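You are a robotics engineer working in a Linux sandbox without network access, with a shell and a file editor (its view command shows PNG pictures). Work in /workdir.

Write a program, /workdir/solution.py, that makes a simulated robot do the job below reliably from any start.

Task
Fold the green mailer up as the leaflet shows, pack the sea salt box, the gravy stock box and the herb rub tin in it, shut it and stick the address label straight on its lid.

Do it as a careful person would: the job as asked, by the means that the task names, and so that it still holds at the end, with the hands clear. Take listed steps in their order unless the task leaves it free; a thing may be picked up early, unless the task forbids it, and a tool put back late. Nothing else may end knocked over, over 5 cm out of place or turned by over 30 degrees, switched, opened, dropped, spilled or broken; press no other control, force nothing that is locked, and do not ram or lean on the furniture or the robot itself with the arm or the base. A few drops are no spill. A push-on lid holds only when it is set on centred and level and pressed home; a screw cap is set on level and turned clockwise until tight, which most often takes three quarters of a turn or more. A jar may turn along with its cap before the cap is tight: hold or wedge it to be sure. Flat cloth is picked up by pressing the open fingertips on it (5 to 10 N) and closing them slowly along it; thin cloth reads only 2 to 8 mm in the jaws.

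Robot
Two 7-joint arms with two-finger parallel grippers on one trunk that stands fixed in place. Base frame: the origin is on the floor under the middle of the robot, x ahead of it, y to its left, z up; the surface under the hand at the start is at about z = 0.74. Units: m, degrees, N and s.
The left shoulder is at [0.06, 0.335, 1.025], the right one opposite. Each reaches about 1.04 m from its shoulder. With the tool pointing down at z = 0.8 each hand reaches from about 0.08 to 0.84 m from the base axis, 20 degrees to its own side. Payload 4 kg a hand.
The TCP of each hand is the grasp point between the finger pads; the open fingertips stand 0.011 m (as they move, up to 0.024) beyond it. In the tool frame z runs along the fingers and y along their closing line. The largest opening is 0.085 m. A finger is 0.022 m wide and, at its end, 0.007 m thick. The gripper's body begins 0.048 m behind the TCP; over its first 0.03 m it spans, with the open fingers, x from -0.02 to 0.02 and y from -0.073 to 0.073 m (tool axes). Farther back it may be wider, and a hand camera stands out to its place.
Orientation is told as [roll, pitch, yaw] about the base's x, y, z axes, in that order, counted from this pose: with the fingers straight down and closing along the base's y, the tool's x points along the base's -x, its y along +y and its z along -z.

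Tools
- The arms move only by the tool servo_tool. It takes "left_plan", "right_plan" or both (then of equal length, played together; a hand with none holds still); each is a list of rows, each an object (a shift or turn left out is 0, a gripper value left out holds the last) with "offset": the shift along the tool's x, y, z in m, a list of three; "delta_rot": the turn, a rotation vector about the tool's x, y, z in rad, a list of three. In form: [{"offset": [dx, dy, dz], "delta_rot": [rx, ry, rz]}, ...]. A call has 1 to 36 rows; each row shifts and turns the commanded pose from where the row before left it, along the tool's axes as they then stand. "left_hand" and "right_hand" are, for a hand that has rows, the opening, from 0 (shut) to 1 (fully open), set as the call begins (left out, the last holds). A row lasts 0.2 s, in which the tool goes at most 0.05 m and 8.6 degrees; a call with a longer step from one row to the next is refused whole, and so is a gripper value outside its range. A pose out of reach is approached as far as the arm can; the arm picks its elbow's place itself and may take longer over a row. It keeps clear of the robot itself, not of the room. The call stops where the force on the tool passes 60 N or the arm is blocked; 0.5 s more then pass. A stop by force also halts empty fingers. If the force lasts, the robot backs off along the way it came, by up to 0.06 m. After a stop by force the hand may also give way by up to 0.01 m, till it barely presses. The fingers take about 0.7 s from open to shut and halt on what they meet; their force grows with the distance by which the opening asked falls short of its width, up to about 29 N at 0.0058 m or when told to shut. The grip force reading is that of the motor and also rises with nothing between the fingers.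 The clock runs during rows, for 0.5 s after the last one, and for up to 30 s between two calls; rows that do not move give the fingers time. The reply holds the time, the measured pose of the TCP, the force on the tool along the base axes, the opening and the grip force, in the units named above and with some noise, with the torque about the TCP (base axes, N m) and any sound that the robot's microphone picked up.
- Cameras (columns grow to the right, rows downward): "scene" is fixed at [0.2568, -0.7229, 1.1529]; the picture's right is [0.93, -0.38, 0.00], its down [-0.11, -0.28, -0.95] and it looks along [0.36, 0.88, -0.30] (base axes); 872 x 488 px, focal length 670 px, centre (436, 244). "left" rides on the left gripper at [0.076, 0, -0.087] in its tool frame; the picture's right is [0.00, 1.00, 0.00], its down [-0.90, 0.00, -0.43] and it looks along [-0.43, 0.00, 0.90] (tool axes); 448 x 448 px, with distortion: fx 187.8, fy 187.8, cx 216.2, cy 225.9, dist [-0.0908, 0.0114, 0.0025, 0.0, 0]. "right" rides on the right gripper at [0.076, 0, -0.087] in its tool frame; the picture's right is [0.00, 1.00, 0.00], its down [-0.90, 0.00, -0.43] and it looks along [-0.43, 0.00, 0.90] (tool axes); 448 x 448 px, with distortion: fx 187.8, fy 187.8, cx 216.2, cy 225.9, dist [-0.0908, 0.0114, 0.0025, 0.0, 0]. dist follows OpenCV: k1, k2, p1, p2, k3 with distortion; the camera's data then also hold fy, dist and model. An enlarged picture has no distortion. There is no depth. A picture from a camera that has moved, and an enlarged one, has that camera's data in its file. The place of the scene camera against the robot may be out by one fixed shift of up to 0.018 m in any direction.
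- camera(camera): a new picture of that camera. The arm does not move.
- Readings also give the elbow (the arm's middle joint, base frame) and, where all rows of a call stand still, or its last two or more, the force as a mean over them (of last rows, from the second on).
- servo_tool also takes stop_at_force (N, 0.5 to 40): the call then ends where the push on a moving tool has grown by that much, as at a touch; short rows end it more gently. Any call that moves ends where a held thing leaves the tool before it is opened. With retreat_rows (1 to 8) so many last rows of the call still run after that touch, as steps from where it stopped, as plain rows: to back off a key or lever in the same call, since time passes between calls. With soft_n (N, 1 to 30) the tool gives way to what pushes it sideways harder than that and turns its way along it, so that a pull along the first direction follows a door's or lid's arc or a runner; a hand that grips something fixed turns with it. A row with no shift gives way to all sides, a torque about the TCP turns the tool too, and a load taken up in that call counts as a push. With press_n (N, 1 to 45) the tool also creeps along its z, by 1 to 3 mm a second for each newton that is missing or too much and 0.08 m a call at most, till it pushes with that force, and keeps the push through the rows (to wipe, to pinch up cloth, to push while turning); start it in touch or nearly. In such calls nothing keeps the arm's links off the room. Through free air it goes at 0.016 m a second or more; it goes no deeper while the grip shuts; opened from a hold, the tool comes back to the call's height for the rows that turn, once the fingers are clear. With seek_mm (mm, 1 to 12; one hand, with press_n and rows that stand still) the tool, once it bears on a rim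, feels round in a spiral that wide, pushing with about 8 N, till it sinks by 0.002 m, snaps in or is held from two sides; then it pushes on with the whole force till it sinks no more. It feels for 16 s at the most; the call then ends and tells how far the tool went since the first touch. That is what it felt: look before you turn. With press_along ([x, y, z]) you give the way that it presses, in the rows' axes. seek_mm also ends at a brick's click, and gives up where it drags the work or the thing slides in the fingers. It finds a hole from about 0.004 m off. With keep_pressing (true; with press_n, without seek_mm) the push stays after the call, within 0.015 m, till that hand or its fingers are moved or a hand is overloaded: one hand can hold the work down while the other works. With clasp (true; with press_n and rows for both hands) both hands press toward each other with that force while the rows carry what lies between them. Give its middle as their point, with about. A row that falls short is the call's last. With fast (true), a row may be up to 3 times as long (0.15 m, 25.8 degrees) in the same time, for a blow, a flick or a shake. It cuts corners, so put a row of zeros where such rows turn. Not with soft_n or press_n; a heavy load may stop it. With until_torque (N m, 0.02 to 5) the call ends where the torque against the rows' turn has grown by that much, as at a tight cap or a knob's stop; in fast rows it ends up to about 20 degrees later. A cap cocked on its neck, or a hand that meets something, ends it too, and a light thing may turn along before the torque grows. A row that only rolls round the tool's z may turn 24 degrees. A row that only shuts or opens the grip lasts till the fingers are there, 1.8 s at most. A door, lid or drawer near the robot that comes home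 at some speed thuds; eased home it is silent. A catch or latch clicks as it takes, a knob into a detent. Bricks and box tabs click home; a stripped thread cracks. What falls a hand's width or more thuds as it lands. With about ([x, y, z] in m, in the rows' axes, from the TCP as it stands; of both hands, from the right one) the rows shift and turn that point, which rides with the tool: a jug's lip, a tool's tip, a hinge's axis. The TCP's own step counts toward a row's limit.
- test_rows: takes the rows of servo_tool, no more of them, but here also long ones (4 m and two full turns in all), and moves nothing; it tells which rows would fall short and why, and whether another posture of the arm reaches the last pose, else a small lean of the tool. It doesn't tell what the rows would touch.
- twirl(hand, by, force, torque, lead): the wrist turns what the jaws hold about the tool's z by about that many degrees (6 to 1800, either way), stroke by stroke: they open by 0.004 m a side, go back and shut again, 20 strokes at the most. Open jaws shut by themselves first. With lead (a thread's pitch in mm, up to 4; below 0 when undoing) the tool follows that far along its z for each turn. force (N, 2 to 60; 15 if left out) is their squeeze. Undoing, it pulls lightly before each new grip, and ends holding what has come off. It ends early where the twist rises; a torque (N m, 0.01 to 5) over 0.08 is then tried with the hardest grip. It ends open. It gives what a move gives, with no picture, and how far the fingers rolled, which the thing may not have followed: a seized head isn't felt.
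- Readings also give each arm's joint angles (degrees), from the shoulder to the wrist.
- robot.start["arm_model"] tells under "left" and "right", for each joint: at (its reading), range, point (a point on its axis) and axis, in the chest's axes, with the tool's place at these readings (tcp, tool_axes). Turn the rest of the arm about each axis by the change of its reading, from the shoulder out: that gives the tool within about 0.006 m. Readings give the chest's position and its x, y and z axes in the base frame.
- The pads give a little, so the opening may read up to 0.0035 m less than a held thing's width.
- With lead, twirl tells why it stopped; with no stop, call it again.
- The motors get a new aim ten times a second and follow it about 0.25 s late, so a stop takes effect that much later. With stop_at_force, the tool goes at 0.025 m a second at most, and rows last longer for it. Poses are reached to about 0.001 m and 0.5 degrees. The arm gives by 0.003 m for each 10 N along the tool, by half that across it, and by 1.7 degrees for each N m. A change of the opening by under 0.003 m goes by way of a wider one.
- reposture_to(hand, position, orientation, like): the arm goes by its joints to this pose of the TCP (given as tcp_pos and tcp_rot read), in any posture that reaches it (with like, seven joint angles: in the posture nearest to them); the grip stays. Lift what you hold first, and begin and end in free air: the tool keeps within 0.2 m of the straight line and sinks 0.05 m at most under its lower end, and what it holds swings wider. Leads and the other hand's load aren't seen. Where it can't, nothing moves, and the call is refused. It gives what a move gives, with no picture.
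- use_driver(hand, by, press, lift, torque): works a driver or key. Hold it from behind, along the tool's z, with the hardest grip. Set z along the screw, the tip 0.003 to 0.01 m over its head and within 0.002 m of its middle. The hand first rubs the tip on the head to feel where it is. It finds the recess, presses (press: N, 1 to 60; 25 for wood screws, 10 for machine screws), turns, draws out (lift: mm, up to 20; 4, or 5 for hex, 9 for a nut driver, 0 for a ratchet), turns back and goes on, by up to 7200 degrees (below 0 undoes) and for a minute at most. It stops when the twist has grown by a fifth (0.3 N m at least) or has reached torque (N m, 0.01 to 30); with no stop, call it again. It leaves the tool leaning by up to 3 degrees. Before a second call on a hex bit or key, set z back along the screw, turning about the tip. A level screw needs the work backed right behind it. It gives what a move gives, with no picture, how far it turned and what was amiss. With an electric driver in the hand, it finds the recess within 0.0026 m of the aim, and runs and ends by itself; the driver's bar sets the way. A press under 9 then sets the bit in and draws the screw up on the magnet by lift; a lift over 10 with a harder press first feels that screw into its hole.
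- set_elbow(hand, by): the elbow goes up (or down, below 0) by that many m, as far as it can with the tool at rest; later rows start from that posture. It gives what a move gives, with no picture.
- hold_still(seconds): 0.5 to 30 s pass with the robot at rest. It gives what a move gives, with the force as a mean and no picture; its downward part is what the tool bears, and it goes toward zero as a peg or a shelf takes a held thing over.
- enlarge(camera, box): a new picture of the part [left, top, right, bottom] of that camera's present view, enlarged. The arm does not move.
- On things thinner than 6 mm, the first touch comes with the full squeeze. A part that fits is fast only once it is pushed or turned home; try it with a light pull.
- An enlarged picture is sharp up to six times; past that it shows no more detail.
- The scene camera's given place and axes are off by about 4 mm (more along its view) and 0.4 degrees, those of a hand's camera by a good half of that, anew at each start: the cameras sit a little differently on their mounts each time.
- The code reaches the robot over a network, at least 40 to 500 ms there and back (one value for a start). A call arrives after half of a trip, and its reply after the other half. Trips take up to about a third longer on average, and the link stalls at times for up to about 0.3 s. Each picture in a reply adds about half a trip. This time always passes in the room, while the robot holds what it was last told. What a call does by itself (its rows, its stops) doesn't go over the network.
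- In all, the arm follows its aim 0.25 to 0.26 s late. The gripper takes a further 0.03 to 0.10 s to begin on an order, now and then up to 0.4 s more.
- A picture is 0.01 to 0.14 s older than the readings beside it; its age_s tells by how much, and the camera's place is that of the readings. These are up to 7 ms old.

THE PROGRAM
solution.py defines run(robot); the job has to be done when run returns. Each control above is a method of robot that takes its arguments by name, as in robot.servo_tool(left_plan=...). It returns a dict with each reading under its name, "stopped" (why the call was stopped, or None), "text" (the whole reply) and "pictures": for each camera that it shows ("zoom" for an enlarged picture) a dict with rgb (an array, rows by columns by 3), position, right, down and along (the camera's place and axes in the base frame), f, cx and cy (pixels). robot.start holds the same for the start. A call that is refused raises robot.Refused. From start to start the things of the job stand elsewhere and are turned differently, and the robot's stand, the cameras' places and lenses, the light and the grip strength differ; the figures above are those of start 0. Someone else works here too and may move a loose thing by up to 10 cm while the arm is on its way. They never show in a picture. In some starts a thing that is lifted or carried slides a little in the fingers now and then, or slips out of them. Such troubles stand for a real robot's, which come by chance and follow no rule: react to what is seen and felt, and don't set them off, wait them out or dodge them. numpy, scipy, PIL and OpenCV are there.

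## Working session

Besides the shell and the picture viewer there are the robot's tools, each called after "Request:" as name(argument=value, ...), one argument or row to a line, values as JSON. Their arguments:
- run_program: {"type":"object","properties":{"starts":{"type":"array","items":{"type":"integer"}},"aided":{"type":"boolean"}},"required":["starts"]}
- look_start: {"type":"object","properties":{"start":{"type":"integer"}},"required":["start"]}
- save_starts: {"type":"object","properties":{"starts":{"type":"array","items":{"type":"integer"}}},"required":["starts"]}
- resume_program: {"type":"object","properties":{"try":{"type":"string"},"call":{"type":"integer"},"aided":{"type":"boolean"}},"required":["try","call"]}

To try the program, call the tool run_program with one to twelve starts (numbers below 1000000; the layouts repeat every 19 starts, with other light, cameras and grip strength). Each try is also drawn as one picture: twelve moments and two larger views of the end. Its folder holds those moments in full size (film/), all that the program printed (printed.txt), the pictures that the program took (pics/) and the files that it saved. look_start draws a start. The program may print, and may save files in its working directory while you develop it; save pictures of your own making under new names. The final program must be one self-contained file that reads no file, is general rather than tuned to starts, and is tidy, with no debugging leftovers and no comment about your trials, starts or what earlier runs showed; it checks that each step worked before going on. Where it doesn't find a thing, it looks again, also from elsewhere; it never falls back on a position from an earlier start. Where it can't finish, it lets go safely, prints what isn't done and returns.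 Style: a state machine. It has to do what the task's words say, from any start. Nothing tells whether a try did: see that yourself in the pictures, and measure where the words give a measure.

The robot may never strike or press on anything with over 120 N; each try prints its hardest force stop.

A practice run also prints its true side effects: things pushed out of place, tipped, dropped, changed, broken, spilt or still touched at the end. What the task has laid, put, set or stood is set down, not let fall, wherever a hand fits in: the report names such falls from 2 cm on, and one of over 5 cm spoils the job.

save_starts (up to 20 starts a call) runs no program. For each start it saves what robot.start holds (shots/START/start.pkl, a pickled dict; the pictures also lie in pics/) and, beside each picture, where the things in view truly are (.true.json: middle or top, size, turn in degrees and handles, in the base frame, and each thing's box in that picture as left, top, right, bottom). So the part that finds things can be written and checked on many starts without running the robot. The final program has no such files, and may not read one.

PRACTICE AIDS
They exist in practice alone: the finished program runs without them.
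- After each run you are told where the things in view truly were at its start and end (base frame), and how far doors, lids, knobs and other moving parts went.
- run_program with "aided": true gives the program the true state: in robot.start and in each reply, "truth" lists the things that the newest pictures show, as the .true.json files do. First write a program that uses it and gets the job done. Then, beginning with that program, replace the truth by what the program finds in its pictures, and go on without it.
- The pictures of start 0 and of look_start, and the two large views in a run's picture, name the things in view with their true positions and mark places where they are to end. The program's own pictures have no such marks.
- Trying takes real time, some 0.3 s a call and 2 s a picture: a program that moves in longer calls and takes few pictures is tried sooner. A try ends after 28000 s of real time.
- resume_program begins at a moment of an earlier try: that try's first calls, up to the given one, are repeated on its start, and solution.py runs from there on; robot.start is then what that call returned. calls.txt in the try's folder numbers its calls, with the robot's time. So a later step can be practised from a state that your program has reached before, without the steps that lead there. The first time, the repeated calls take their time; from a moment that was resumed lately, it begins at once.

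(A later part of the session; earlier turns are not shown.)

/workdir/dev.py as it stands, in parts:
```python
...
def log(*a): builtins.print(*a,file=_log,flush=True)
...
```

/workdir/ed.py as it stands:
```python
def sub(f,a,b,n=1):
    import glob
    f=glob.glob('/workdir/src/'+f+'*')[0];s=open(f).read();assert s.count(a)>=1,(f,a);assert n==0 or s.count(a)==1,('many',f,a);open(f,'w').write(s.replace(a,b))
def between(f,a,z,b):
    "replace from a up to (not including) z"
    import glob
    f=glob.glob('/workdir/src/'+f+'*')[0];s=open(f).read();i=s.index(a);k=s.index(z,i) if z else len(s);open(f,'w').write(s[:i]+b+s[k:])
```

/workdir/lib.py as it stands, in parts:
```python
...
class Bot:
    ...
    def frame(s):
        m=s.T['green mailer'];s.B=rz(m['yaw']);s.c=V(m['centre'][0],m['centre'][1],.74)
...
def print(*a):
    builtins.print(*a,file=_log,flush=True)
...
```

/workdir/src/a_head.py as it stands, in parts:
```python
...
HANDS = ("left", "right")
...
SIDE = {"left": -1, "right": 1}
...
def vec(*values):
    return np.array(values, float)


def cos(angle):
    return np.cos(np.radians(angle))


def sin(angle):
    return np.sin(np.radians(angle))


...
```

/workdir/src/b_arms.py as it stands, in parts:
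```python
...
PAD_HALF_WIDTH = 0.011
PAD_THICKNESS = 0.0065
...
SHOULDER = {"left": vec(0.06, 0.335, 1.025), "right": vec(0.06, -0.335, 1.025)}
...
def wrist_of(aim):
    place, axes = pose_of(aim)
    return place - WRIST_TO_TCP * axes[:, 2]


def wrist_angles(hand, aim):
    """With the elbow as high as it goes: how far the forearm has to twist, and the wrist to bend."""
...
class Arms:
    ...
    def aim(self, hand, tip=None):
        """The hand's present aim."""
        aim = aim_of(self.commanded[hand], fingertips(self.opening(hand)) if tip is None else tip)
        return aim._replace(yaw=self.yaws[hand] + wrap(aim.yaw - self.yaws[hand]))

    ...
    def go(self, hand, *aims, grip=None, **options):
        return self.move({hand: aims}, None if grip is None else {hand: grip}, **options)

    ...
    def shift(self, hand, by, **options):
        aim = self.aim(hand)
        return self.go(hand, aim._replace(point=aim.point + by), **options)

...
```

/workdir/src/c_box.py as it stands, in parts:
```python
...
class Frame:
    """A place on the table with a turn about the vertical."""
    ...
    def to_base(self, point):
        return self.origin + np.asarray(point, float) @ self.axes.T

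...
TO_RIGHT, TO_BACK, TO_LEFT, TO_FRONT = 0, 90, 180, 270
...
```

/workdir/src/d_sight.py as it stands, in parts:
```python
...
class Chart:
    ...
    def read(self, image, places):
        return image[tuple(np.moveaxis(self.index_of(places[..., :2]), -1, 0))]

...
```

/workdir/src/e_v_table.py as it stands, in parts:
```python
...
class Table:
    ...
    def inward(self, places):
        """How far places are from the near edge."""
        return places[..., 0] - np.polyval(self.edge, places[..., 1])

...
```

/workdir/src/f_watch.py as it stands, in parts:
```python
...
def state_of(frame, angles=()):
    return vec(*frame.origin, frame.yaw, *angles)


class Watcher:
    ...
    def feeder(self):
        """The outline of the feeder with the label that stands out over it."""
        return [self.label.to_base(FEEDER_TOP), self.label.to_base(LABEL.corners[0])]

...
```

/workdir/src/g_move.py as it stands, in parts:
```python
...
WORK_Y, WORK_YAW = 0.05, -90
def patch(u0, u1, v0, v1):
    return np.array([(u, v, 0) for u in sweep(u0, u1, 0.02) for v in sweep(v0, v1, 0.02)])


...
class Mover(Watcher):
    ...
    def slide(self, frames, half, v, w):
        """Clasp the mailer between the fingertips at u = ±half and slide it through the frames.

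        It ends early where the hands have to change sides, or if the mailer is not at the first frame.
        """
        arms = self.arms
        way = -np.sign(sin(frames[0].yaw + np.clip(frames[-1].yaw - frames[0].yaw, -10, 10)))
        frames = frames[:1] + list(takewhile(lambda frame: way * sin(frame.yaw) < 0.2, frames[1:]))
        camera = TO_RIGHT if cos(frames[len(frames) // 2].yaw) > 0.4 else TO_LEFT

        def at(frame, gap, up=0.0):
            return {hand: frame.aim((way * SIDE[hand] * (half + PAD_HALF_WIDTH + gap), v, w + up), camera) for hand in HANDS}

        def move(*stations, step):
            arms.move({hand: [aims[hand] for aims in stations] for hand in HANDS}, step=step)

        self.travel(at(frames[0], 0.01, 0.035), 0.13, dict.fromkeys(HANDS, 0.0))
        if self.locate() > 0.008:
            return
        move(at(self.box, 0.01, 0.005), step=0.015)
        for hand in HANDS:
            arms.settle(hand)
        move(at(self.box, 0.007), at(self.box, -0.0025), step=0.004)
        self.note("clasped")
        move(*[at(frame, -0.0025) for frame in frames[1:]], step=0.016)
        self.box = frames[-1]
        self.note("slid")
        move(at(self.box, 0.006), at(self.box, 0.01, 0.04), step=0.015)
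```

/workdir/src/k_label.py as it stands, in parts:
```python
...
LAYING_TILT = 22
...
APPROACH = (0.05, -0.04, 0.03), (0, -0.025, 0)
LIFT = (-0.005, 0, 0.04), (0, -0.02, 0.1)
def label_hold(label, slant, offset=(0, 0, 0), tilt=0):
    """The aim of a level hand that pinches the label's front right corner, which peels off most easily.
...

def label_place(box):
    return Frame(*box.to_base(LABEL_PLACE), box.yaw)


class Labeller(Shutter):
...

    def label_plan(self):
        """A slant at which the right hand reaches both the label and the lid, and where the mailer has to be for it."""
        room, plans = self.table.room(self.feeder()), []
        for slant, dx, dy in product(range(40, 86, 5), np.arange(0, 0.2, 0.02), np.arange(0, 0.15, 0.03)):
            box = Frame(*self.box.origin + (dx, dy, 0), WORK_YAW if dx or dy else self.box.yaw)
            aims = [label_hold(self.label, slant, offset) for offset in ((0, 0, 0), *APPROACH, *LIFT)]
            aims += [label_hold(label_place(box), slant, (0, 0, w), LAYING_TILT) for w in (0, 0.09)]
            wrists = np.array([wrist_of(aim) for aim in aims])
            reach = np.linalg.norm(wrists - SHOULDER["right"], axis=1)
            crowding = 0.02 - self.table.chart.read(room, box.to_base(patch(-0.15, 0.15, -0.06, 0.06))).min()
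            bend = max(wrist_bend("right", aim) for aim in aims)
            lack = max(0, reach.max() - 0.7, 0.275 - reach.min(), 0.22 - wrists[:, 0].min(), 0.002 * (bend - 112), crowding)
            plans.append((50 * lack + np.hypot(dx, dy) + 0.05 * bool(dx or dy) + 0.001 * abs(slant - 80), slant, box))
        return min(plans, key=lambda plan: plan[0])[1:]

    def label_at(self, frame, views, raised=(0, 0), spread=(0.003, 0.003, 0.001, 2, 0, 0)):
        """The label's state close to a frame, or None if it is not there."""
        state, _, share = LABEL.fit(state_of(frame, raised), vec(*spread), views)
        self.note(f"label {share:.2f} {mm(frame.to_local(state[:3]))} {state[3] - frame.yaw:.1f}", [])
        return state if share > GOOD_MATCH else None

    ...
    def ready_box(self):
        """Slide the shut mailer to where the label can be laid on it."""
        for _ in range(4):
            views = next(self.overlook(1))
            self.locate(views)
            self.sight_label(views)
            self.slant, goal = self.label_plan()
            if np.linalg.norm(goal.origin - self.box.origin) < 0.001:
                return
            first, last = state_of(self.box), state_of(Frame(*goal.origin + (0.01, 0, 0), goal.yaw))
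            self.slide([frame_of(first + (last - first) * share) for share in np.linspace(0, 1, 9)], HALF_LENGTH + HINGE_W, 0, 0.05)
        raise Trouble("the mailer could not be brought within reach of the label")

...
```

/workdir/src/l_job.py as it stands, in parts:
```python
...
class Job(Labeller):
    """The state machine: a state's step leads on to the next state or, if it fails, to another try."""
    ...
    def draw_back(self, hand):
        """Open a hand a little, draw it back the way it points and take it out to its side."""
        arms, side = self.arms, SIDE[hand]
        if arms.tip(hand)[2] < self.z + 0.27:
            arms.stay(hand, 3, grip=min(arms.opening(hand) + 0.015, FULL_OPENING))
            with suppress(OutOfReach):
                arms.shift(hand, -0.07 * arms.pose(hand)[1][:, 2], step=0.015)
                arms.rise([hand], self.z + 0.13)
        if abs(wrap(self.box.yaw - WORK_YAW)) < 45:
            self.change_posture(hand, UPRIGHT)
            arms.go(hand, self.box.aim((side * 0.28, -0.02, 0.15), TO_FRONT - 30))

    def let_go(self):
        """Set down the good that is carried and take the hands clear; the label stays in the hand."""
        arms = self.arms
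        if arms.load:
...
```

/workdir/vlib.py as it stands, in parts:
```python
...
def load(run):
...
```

```bash
cd /workdir && python3 - <<'E'
from ed import *
between('k_','    def label_plan','    def label_at','''    def label_plan(self):
        """A slant at which the right hand reaches both the label and the lid, and where the mailer has to be for it."""
        table, room, plans = self.table, self.table.room(self.feeder()), []
        peeling = {slant: max(strain(label_hold(self.label, slant, offset)) for offset in ((0, 0, 0), *APPROACH, *LIFT))
                   for slant in range(40, 86, 5)}
        slants = [slant for slant in peeling if peeling[slant] <= max(0, min(peeling.values()))]
        moves = product(np.arange(0, 0.2, 0.025), np.arange(-0.06, 0.13, 0.03), (0, 15, 30))
        for box in [self.box] + [Frame(*self.box.origin + (dx, dy, 0), WORK_YAW + turned) for dx, dy, turned in moves]:
            crowding = max(0.02 - table.chart.read(room, box.to_base(patch(-0.15, 0.15, -0.06, 0.06))).min(),
                           -table.inward(box.to_base(patch(-0.09, 0.09, -0.05, 0.05))).min())
            effort = np.linalg.norm(box.origin - self.box.origin) + 0.002 * abs(box.yaw - self.box.yaw)
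            margin, effort = (0, 0) if box is self.box else (0.006, effort + 0.05)
            for slant in slants[-3:]:
                laying = max(strain(label_hold(label_place(box), slant, (0, 0, w), LAYING_TILT)) for w in (0, 0.09))
                plans.append((50 * max(0, laying + margin, crowding + margin) + effort + 0.001 * abs(slant - 80), slant, box))
        return min(plans, key=lambda plan: plan[0])[1:]

''')
sub('k_','''def label_place(box):''','''def strain(aim):
    """By about how far the right arm would have to exceed its easy range for an aim."""
    wrist = wrist_of(aim)
    reach = np.linalg.norm(wrist - SHOULDER["right"])
    twist, bend = wrist_angles("right", aim)
    return max(reach - 0.7, 0.275 - reach, 0.22 - wrist[0], 0.002 * (twist - 145), 0.002 * (bend - 112))


def label_place(box):''')
sub('k_','''            if np.linalg.norm(goal.origin - self.box.origin) < 0.001:
                return
            first, last = state_of(self.box), state_of(Frame(*goal.origin + (0.01, 0, 0), goal.yaw))
''','''            if goal is self.box:
                return
            first, last = state_of(self.box), state_of(goal)
''')
sub('g_','way * sin(frame.yaw) < 0.2,','way * sin(frame.yaw) < 0.02,')
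sub('g_','''            return {hand: frame.aim((way * SIDE[hand] * (half + PAD_HALF_WIDTH + gap), v, w + up), camera) for hand in HANDS}
''','''            """One behind the other, the hands lean apart so that the arms keep clear."""
            lean = 14 * cos(frame.yaw) ** 2
            return {hand: frame.aim((way * side * (half + PAD_HALF_WIDTH + gap), v, w + up + PAD_THICKNESS * sin(lean)),
                                    camera, (0, -side * np.sign(cos(frame.yaw)) * lean)) for hand, side in SIDE.items()}
''')
sub('l_','''            arms.go(hand, self.box.aim((side * 0.28, -0.02, 0.15), TO_FRONT - 30))
''','''            arms.go(hand, self.box.aim((side * 0.28, -0.02, 0.15), TO_FRONT - 30))
        else:
            with suppress(OutOfReach):
                arms.shift(hand, vec(0, -side * 0.15, 0.05))
''')
E
cat > /tmp/t14.py <<'E'
exec(open('/workdir/vlib.py').read())
class R:
    start=pickle.load(open('/workdir/shots/0/start.pkl','rb'))
for run in sorted(glob.glob('/workdir/runs/06[57]_start*')):
    m=[l for l in open(run+'/log.txt') if l.startswith('== bring the')]
    if not m: continue
    n=int(m[0].split('#')[1].split()[0]);d=pickle.load(open(f'{run}/state_{n}.pkl','rb'));j=Job(R);j.__dict__.update(d)
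    t=time.time();sl,b=j.label_plan();t=time.time()-t;o=f"{run[-11:]} {sl} {j.box.origin[:2].round(2)} {t:.1f}s"
    if b is not j.box:
        j.box=Frame(*b.origin+(-.002,.001,0),b.yaw-.3);s2,b2=j.label_plan();o+=f" -> {b.origin[:2].round(2)} {b.yaw} {s2} {b2 is j.box}"
    a=label_hold(label_place(j.box),sl,(0,0,0),22);print(o,wrist_angles('right',a).round(),round(strain(a),3),round(strain(label_hold(j.label,sl)),3),wrist_angles('right',label_hold(j.label,sl)).round())
E
python3 /tmp/t14.py
```

```text
/065_start0 80 [0.46 0.06] 0.3s [108.  70.] -0.049 -0.033 [80. 95.]
065_start10 55 [0.39 0.02] 0.3s -> [0.39 0.02] -60 55 True [97. 73.] -0.027 -0.016 [ 54. 104.]
065_start11 80 [0.44 0.  ] 0.3s [99. 70.] -0.032 -0.044 [95. 90.]
065_start17 55 [ 0.44 -0.01] 0.3s -> [ 0.44 -0.01] -60 55 True [90. 72.] -0.08 -0.016 [ 66. 104.]
065_start18 80 [ 0.39 -0.01] 0.3s -> [ 0.39 -0.01] -75 80 True [81. 68.] -0.066 -0.027 [63. 99.]
/065_start2 85 [0.39 0.05] 0.3s [104.  71.] -0.013 -0.008 [ 67. 108.]
/065_start4 80 [0.45 0.05] 0.3s [107.  71.] -0.044 -0.037 [77. 93.]
/065_start8 40 [0.46 0.13] 0.1s -> [0.48 0.13] -60 40 True [134.  84.] -0.023 -0.036 [86. 94.]
/065_start9 80 [0.44 0.03] 0.3s [104.  70.] -0.036 -0.042 [58. 91.]
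067_start19 80 [0.45 0.06] 0.3s [111.  72.] -0.037 -0.033 [80. 95.]
067_start20 40 [0.51 0.05] 0.1s -> [0.56 0.05] -75 40 True [142.  89.] -0.006 -0.015 [ 67. 104.]
067_start22 80 [0.44 0.09] 0.3s [116.  72.] -0.039 -0.034 [70. 95.]
067_start25 70 [0.46 0.05] 0.3s -> [0.46 0.05] -75 70 True [100.  70.] -0.077 -0.016 [ 52. 104.]
067_start27 40 [0.46 0.14] 0.1s -> [0.48 0.14] -60 40 True [135.  84.] -0.021 -0.035 [85. 94.]
067_start29 55 [0.39 0.04] 0.3s -> [0.39 0.04] -60 55 True [101.  74.] -0.03 -0.016 [ 54. 104.]
067_start31 80 [0.44 0.1 ] 0.3s [118.  73.] -0.04 -0.036 [70. 94.]
067_start33 80 [0.43 0.11] 0.3s [120.  74.] -0.033 -0.022 [ 64. 101.]
067_start34 80 [0.46 0.05] 0.3s [104.  70.] -0.058 -0.039 [80. 93.]
067_start35 85 [0.44 0.05] 0.1s [99. 69.] -0.064 -0.047 [81. 88.]
067_start36 55 [0.43 0.04] 0.3s -> [0.43 0.04] -60 55 True [99. 73.] -0.069 -0.015 [ 66. 105.]
```

```bash
cd /workdir && ls && cat exp.py && wc -l src/*
```

```text
__pycache__
bak
build.py
dev.py
dry.py
ed.py
exp.py
exp_hold.py
exp_label.py
geo0.py
ik.py
jstat.py
jumps.py
last.sh
lay.py
lib.py
m0.png
m1.png
mont.py
ortho.py
pics
runs
shots
solution.py
src
start0
tgoods.py
tloc.py
tr.py
vlib.py
MOST_FAILURES=3
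    59 src/a_head.py
   241 src/b_arms.py
    35 src/c_box.py
   324 src/d_sight.py
    56 src/e_things.py
    60 src/e_v_table.py
   141 src/f_watch.py
   244 src/g_move.py
   358 src/h_fold.py
    70 src/i_pack.py
   182 src/j_shut.py
   194 src/k_label.py
   149 src/l_job.py
  2113 total
```

```bash
cd /workdir && cat src/a_head* src/b_arms* src/c_box*
```

```text
"""Fold the green mailer, pack the three goods in it, shut it and label it.

Lengths are in m and angles in degrees. The mailer's own frame has its origin on the table
under the middle of its floor, u to its right, v toward its lid and w up.
"""
from collections import Counter, namedtuple
from contextlib import suppress
from functools import partial
from itertools import islice, product, takewhile

import cv2
import numpy as np
from scipy.sparse import csr_matrix
from scipy.sparse.csgraph import dijkstra
from scipy.spatial.transform import Rotation

HANDS = ("left", "right")
OTHER = {"left": "right", "right": "left"}
SIDE = {"left": -1, "right": 1}


class Trouble(Exception):
    """A step did not work."""


class OutOfReach(Trouble):
    """An arm could not follow its rows."""


def vec(*values):
    return np.array(values, float)


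def cos(angle):
    return np.cos(np.radians(angle))


def sin(angle):
    return np.sin(np.radians(angle))


def turn(axis, angle):
    """The rotation matrix for a turn about a unit axis."""
    return Rotation.from_rotvec(np.radians(angle) * np.asarray(axis, float)).as_matrix()


def turn_z(angle):
    return np.array([[cos(angle), -sin(angle), 0], [sin(angle), cos(angle), 0], [0, 0, 1]])


def wrap(angle, period=360):
    return (angle + period / 2) % period - period / 2


def sweep(first, last, step):
    """Even steps from first to last, both included."""
    return np.linspace(first, last, max(1, int(np.ceil(abs(last - first) / step))) + 1)


# ---------------------------------------------------------------------------- the arms

FULL_OPENING = 0.085
PAD_HALF_WIDTH = 0.011
PAD_THICKNESS = 0.0065
FINGERS_DOWN = np.diag([-1.0, 1.0, -1.0])
MAX_YAW = 25        # as a rule the wrists turn through the 360 degrees below this
SHOULDER = {"left": vec(0.06, 0.335, 1.025), "right": vec(0.06, -0.335, 1.025)}
UPPER_ARM, FOREARM, WRIST_TO_TCP = 0.421, 0.315, 0.3095
WRIST_REACH = 0.25, 0.71
# Joint angles with the elbow up and the wrist far from its stops: for fingers that point down, and inward.
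UPRIGHT = {"left": [15, 22, 30, 90, -10, 74, -66], "right": [10, 22, -15, 85, 5, 78, 60]}
LEVEL = {"left": [-20, 55, 3, 100, -72, 100, -20], "right": [-12, 55, -5, 105, -80, 80, 75]}

# The tool's point `tip` is to be at `point`, with the hand turned by `yaw` about the vertical
# and its wrist leaning toward the level vector `lean`, by that many degrees.
Aim = namedtuple("Aim", "point yaw lean tip")


def finger_reach(opening):
    """How far the fingertips stand beyond the TCP."""
    return np.sqrt(0.05715 ** 2 - (opening / 2 - 0.0054) ** 2) - 0.0329


def fingertips(opening=0.0, x=0.0, y=0.0):
    return vec(x, y, finger_reach(opening))


def lean_matrix(lean):
    return Rotation.from_rotvec(np.radians([-lean[1], lean[0], 0])).as_matrix()


def pose_of(aim):
    axes = lean_matrix(aim.lean) @ turn_z(aim.yaw) @ FINGERS_DOWN
    return aim.point - axes @ aim.tip, axes


def wrist_of(aim):
    place, axes = pose_of(aim)
    return place - WRIST_TO_TCP * axes[:, 2]


def wrist_angles(hand, aim):
    """With the elbow as high as it goes: how far the forearm has to twist, and the wrist to bend."""
    line = wrist_of(aim) - SHOULDER[hand]
    distance = np.linalg.norm(line)
    line /= distance
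    across = np.cross(vec(0, 0, 1), line) / np.hypot(*line[:2])
    along = np.clip((distance ** 2 + FOREARM ** 2 - UPPER_ARM ** 2) / (2 * distance * FOREARM), -1, 1)
    forearm = along * line - np.sqrt(1 - along ** 2) * np.cross(line, across)
    inward, aside, ahead = np.array([np.cross(across, forearm), across, forearm]) @ pose_of(aim)[1][:, 2]
    return np.degrees([np.arctan2(abs(aside), inward), np.arctan2(np.hypot(inward, aside), ahead)])


def within_reach(hand, aim):
    """The aim, with the wrist leaned where it would be too far from its shoulder or too near."""
    for _ in range(12):
        back = SHOULDER[hand] - wrist_of(aim)
        excess = np.linalg.norm(back) - np.clip(np.linalg.norm(back), *WRIST_REACH)
        if abs(excess) < 1e-5:
            break
        aim = aim._replace(lean=aim.lean + back[:2] / np.linalg.norm(back[:2]) * np.clip(160 * excess, -8, 8))
    return aim


def wrist_yaw(yaw):
    return MAX_YAW - (MAX_YAW - yaw) % 360


def aim_of(pose, tip):
    place, axes = pose
    up = -axes[:, 2]
    level = np.hypot(up[0], up[1])
    lean = up[:2] * np.degrees(np.arctan2(level, up[2])) / max(level, 1e-9)
    spin = lean_matrix(lean).T @ axes @ FINGERS_DOWN
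    return Aim(place + axes @ tip, wrist_yaw(np.degrees(np.arctan2(spin[1, 0], spin[0, 0]))), lean, tip)


def blend(first, last, share):
    return Aim(*(a + (b - a) * share for a, b in zip(first, last)))


def gap_between(first, last):
    """The distance and the angle between two poses."""
    angle = np.degrees(Rotation.from_matrix(first[1].T @ last[1]).magnitude())
    return np.linalg.norm(last[0] - first[0]), angle


class Arms:
    """Moves the hands through absolute aims and keeps the newest readings."""

    def __init__(self, robot):
        self.robot = robot
        self.reading = robot.start
        self.commanded = {hand: self.pose(hand) for hand in HANDS}
        self.yaws = dict.fromkeys(HANDS, MAX_YAW - 180)     # which way round each wrist has been turned
        self.clicks = 0
        self.load = None        # the good in the left hand

    def listen(self, reply):
        self.clicks += sum(line.count("click") for line in reply["text"].splitlines() if "heard" in line)
        return reply

    def pose(self, hand):
        angles = self.reading[hand + "_tcp_rot"]
        axes = Rotation.from_euler("xyz", angles, degrees=True).as_matrix() @ FINGERS_DOWN
        return vec(*self.reading[hand + "_tcp_pos"]), axes

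    def force(self, hand):
        return vec(*self.reading[hand + "_wrist_force"])

    def opening(self, hand):
        return self.reading[hand + "_opening"]

    def tip(self, hand, tip=None):
        """Where a point of the tool is; by default the middle of the fingertips."""
        place, axes = self.pose(hand)
        return place + axes @ (fingertips(self.opening(hand)) if tip is None else tip)

    def aim(self, hand, tip=None):
        """The hand's present aim."""
        aim = aim_of(self.commanded[hand], fingertips(self.opening(hand)) if tip is None else tip)
        return aim._replace(yaw=self.yaws[hand] + wrap(aim.yaw - self.yaws[hand]))

    def move(self, paths, grips=None, step=0.04, **options):
        """Take each hand through its list of aims; tells whether a touch ended the move."""
        rows = self._rows(paths, step)
        left_over = len(next(iter(rows.values())))
        while left_over:
            part = {hand: aims[-left_over:][:36] for hand, aims in rows.items()}
            done, touched = self._send(part, grips or {}, options)
            if touched:
                return True
            left_over -= done
        return False

    def go(self, hand, *aims, grip=None, **options):
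        return self.move({hand: aims}, None if grip is None else {hand: grip}, **options)

    def stay(self, hand, rows=3, grip=None, **options):
        """Rows that stand still: time for the fingers, and a mean force."""
        return self.go(hand, *[self.aim(hand)] * rows, grip=grip, **options)

    def shift(self, hand, by, **options):
        aim = self.aim(hand)
        return self.go(hand, aim._replace(point=aim.point + by), **options)

    def settle(self, hand):
        """In free air, take up the steady part of the arm's error."""
        place, axes = self.commanded[hand]
        self.commanded[hand] = place + 0.7 * (self.pose(hand)[0] - place), axes

    def rise(self, hands, z):
        """Take those of the hands that are lower straight up to that height."""
        aims = {hand: self.aim(hand) for hand in hands}
        paths = {hand: [aim._replace(point=vec(*aim.point[:2], z))] for hand, aim in aims.items() if aim.point[2] < z - 0.02}
        if paths:
            self.move(paths)

    def reposture(self, hand, aim, posture):
        """Go to an aim by the joints."""
        place, axes = pose_of(within_reach(hand, aim))
        angles = Rotation.from_matrix(axes @ FINGERS_DOWN).as_euler("xyz", degrees=True)
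        self.reading = self.robot.reposture_to(hand=hand, position=place.tolist(), orientation=angles.tolist(), like=posture[hand])
        self.commanded[hand], self.yaws[hand] = self.pose(hand), aim.yaw

    def twisted(self, hand):
        """Whether the elbow has sunk or the wrist has turned over."""
        joints = self.reading[hand + "_joint angles"]
        return self.reading[hand + "_elbow"][2] < 1.22 or joints[5] < 0 or abs(joints[4]) > 100

    def balls(self, hand):
        """Middles and radii of balls that cover the light parts of an arm."""
        place, axes = self.pose(hand)
        wrist, elbow = place - WRIST_TO_TCP * axes[:, 2], vec(*self.reading[hand + "_elbow"])
        links = (place - 0.13 * axes[:, 2], wrist, 0.055), (wrist, elbow, 0.095), (elbow, SHOULDER[hand], 0.08)
        balls = [(a + (b - a) * share, radius) for a, b, radius in links for share in np.linspace(0, 1, 8)]
        return balls + [(place + axes @ (0.08, 0, -0.14), 0.05)]

    def _rows(self, paths, step):
        """The aim after each row. Hands with equally many aims pass them together."""
        legs = {}
        for hand, aims in paths.items():
            last = self.aim(hand, aims[0].tip)
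            legs[hand] = []
            for aim in aims:
                aim = within_reach(hand, aim)
                probes = [pose_of(blend(last, aim, share)) for share in np.linspace(0, 1, 7)]
                length, angle = 6 * np.max([gap_between(*pair) for pair in zip(probes, probes[1:])], 0)
                legs[hand].append((last, aim, max(1, int(np.ceil(max(length / step, angle / 8))))))
                last = aim
        if len({len(leg) for leg in legs.values()}) == 1:
            counts = np.max([[count for _, _, count in leg] for leg in legs.values()], 0)
            legs = {hand: [(a, b, n) for (a, b, _), n in zip(leg, counts)] for hand, leg in legs.items()}
        rows = {hand: [blend(a, b, k / n) for a, b, n in leg for k in range(1, n + 1)] for hand, leg in legs.items()}
        longest = max(map(len, rows.values()))
        return {hand: aims + aims[-1:] * (longest - len(aims)) for hand, aims in rows.items()}

    def _plan(self, hand, aims):
        """The rows as steps in the tool's own axes."""
        place, axes = self.commanded[hand]
        plan = []
        for next_place, next_axes in map(pose_of, aims):
            offset = axes.T @ (next_place - place)
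            spin = Rotation.from_matrix(axes.T @ next_axes).as_rotvec()
            offset *= min(1, 0.0499 / max(np.linalg.norm(offset), 1e-9))
            spin *= min(1, 0.1495 / max(np.linalg.norm(spin), 1e-9))
            plan.append({"offset": offset.round(6).tolist(), "delta_rot": spin.round(6).tolist()})
            place, axes = place + axes @ offset, axes @ Rotation.from_rotvec(spin).as_matrix()
        self.commanded[hand], self.yaws[hand] = (place, axes), aims[-1].yaw
        return plan

    def _send(self, rows, grips, options):
        """One call; tells how many rows are done and whether a touch ended it."""
        plans = {hand + "_plan": self._plan(hand, aims) for hand, aims in rows.items()}
        openings = {hand + "_hand": float(np.clip(grip / FULL_OPENING, 0, 1)) for hand, grip in grips.items()}
        self.reading = self.listen(self.robot.servo_tool(**plans, **openings, **options))
        stopped, short = self.reading["stopped"] or "", "out of reach" in self.reading["text"]
        wanted = {hand: self.aim(hand) for hand in HANDS}
        gaps = [[gap_between(pose_of(aim), self.pose(hand)) for aim in aims] for hand, aims in rows.items()]
        nearest = int(np.argmin((np.array(gaps) @ [1, 0.002]).sum(0)))
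        for hand in HANDS if stopped else rows if short else ():
            self.commanded[hand] = self.pose(hand)
            if hand in rows:
                self.yaws[hand] = rows[hand][nearest].yaw
        if self.load and ("left the tool" in stopped or self.opening("left") < self.load.width - 0.01):
            name, self.load = self.load.name, None
            raise Trouble(f"the {name} slipped out of the hand")
        if not stopped:
            for hand, (*_, (distance, angle)) in zip(rows, gaps):
                if short and (distance > 0.012 or angle > 5):
                    raise OutOfReach(f"the {hand} hand could not reach its aim")
            return len(gaps[0]), False
        touched = "as much as was asked" in stopped
        if not touched and "left the tool" not in stopped:
            raise Trouble("the arm was stopped: " + stopped)
        for hand in HANDS:
            # A stop also relaxes the hand that holds the work down.
            if hand not in rows and np.linalg.norm(wanted[hand].point - self.aim(hand).point) > 0.003:
                self._send({hand: [wanted[hand]] * 2}, {}, {})
        return nearest, touched
# ---------------------------------------------------------------------------- the mailer

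CARD = 0.003
HINGE_W = CARD / 2
HALF_LENGTH = 0.0983        # to the creases of the side walls
HALF_WIDTH = 0.059          # to the creases of the front and back walls
WALL = 0.073
EAR_HINGE, EAR = 0.095, 0.056
WALL_TOP, INNER_WALL, TAB = 0.0068, 0.072, 0.003
LID, TUCK = 0.115, 0.066
WING_HINGE, WING = 0.087, 0.066


class Frame:
    """A place on the table with a turn about the vertical."""

    def __init__(self, x, y, z, yaw):
        self.origin, self.yaw, self.axes = vec(x, y, z), yaw, turn_z(yaw)

    def to_base(self, point):
        return self.origin + np.asarray(point, float) @ self.axes.T

    def to_local(self, point):
        return (np.asarray(point, float) - self.origin) @ self.axes

    def aim(self, point, camera, lean=(0, 0), tip=None):
        """An aim in this frame; `camera` is the direction in which the hand's camera stands out."""
        return Aim(self.to_base(point), wrist_yaw(self.yaw + camera + 180), self.axes[:2, :2] @ vec(*lean),
                   fingertips() if tip is None else tip)


TO_RIGHT, TO_BACK, TO_LEFT, TO_FRONT = 0, 90, 180, 270
OUTWARD = {"left": TO_LEFT, "right": TO_RIGHT}
```

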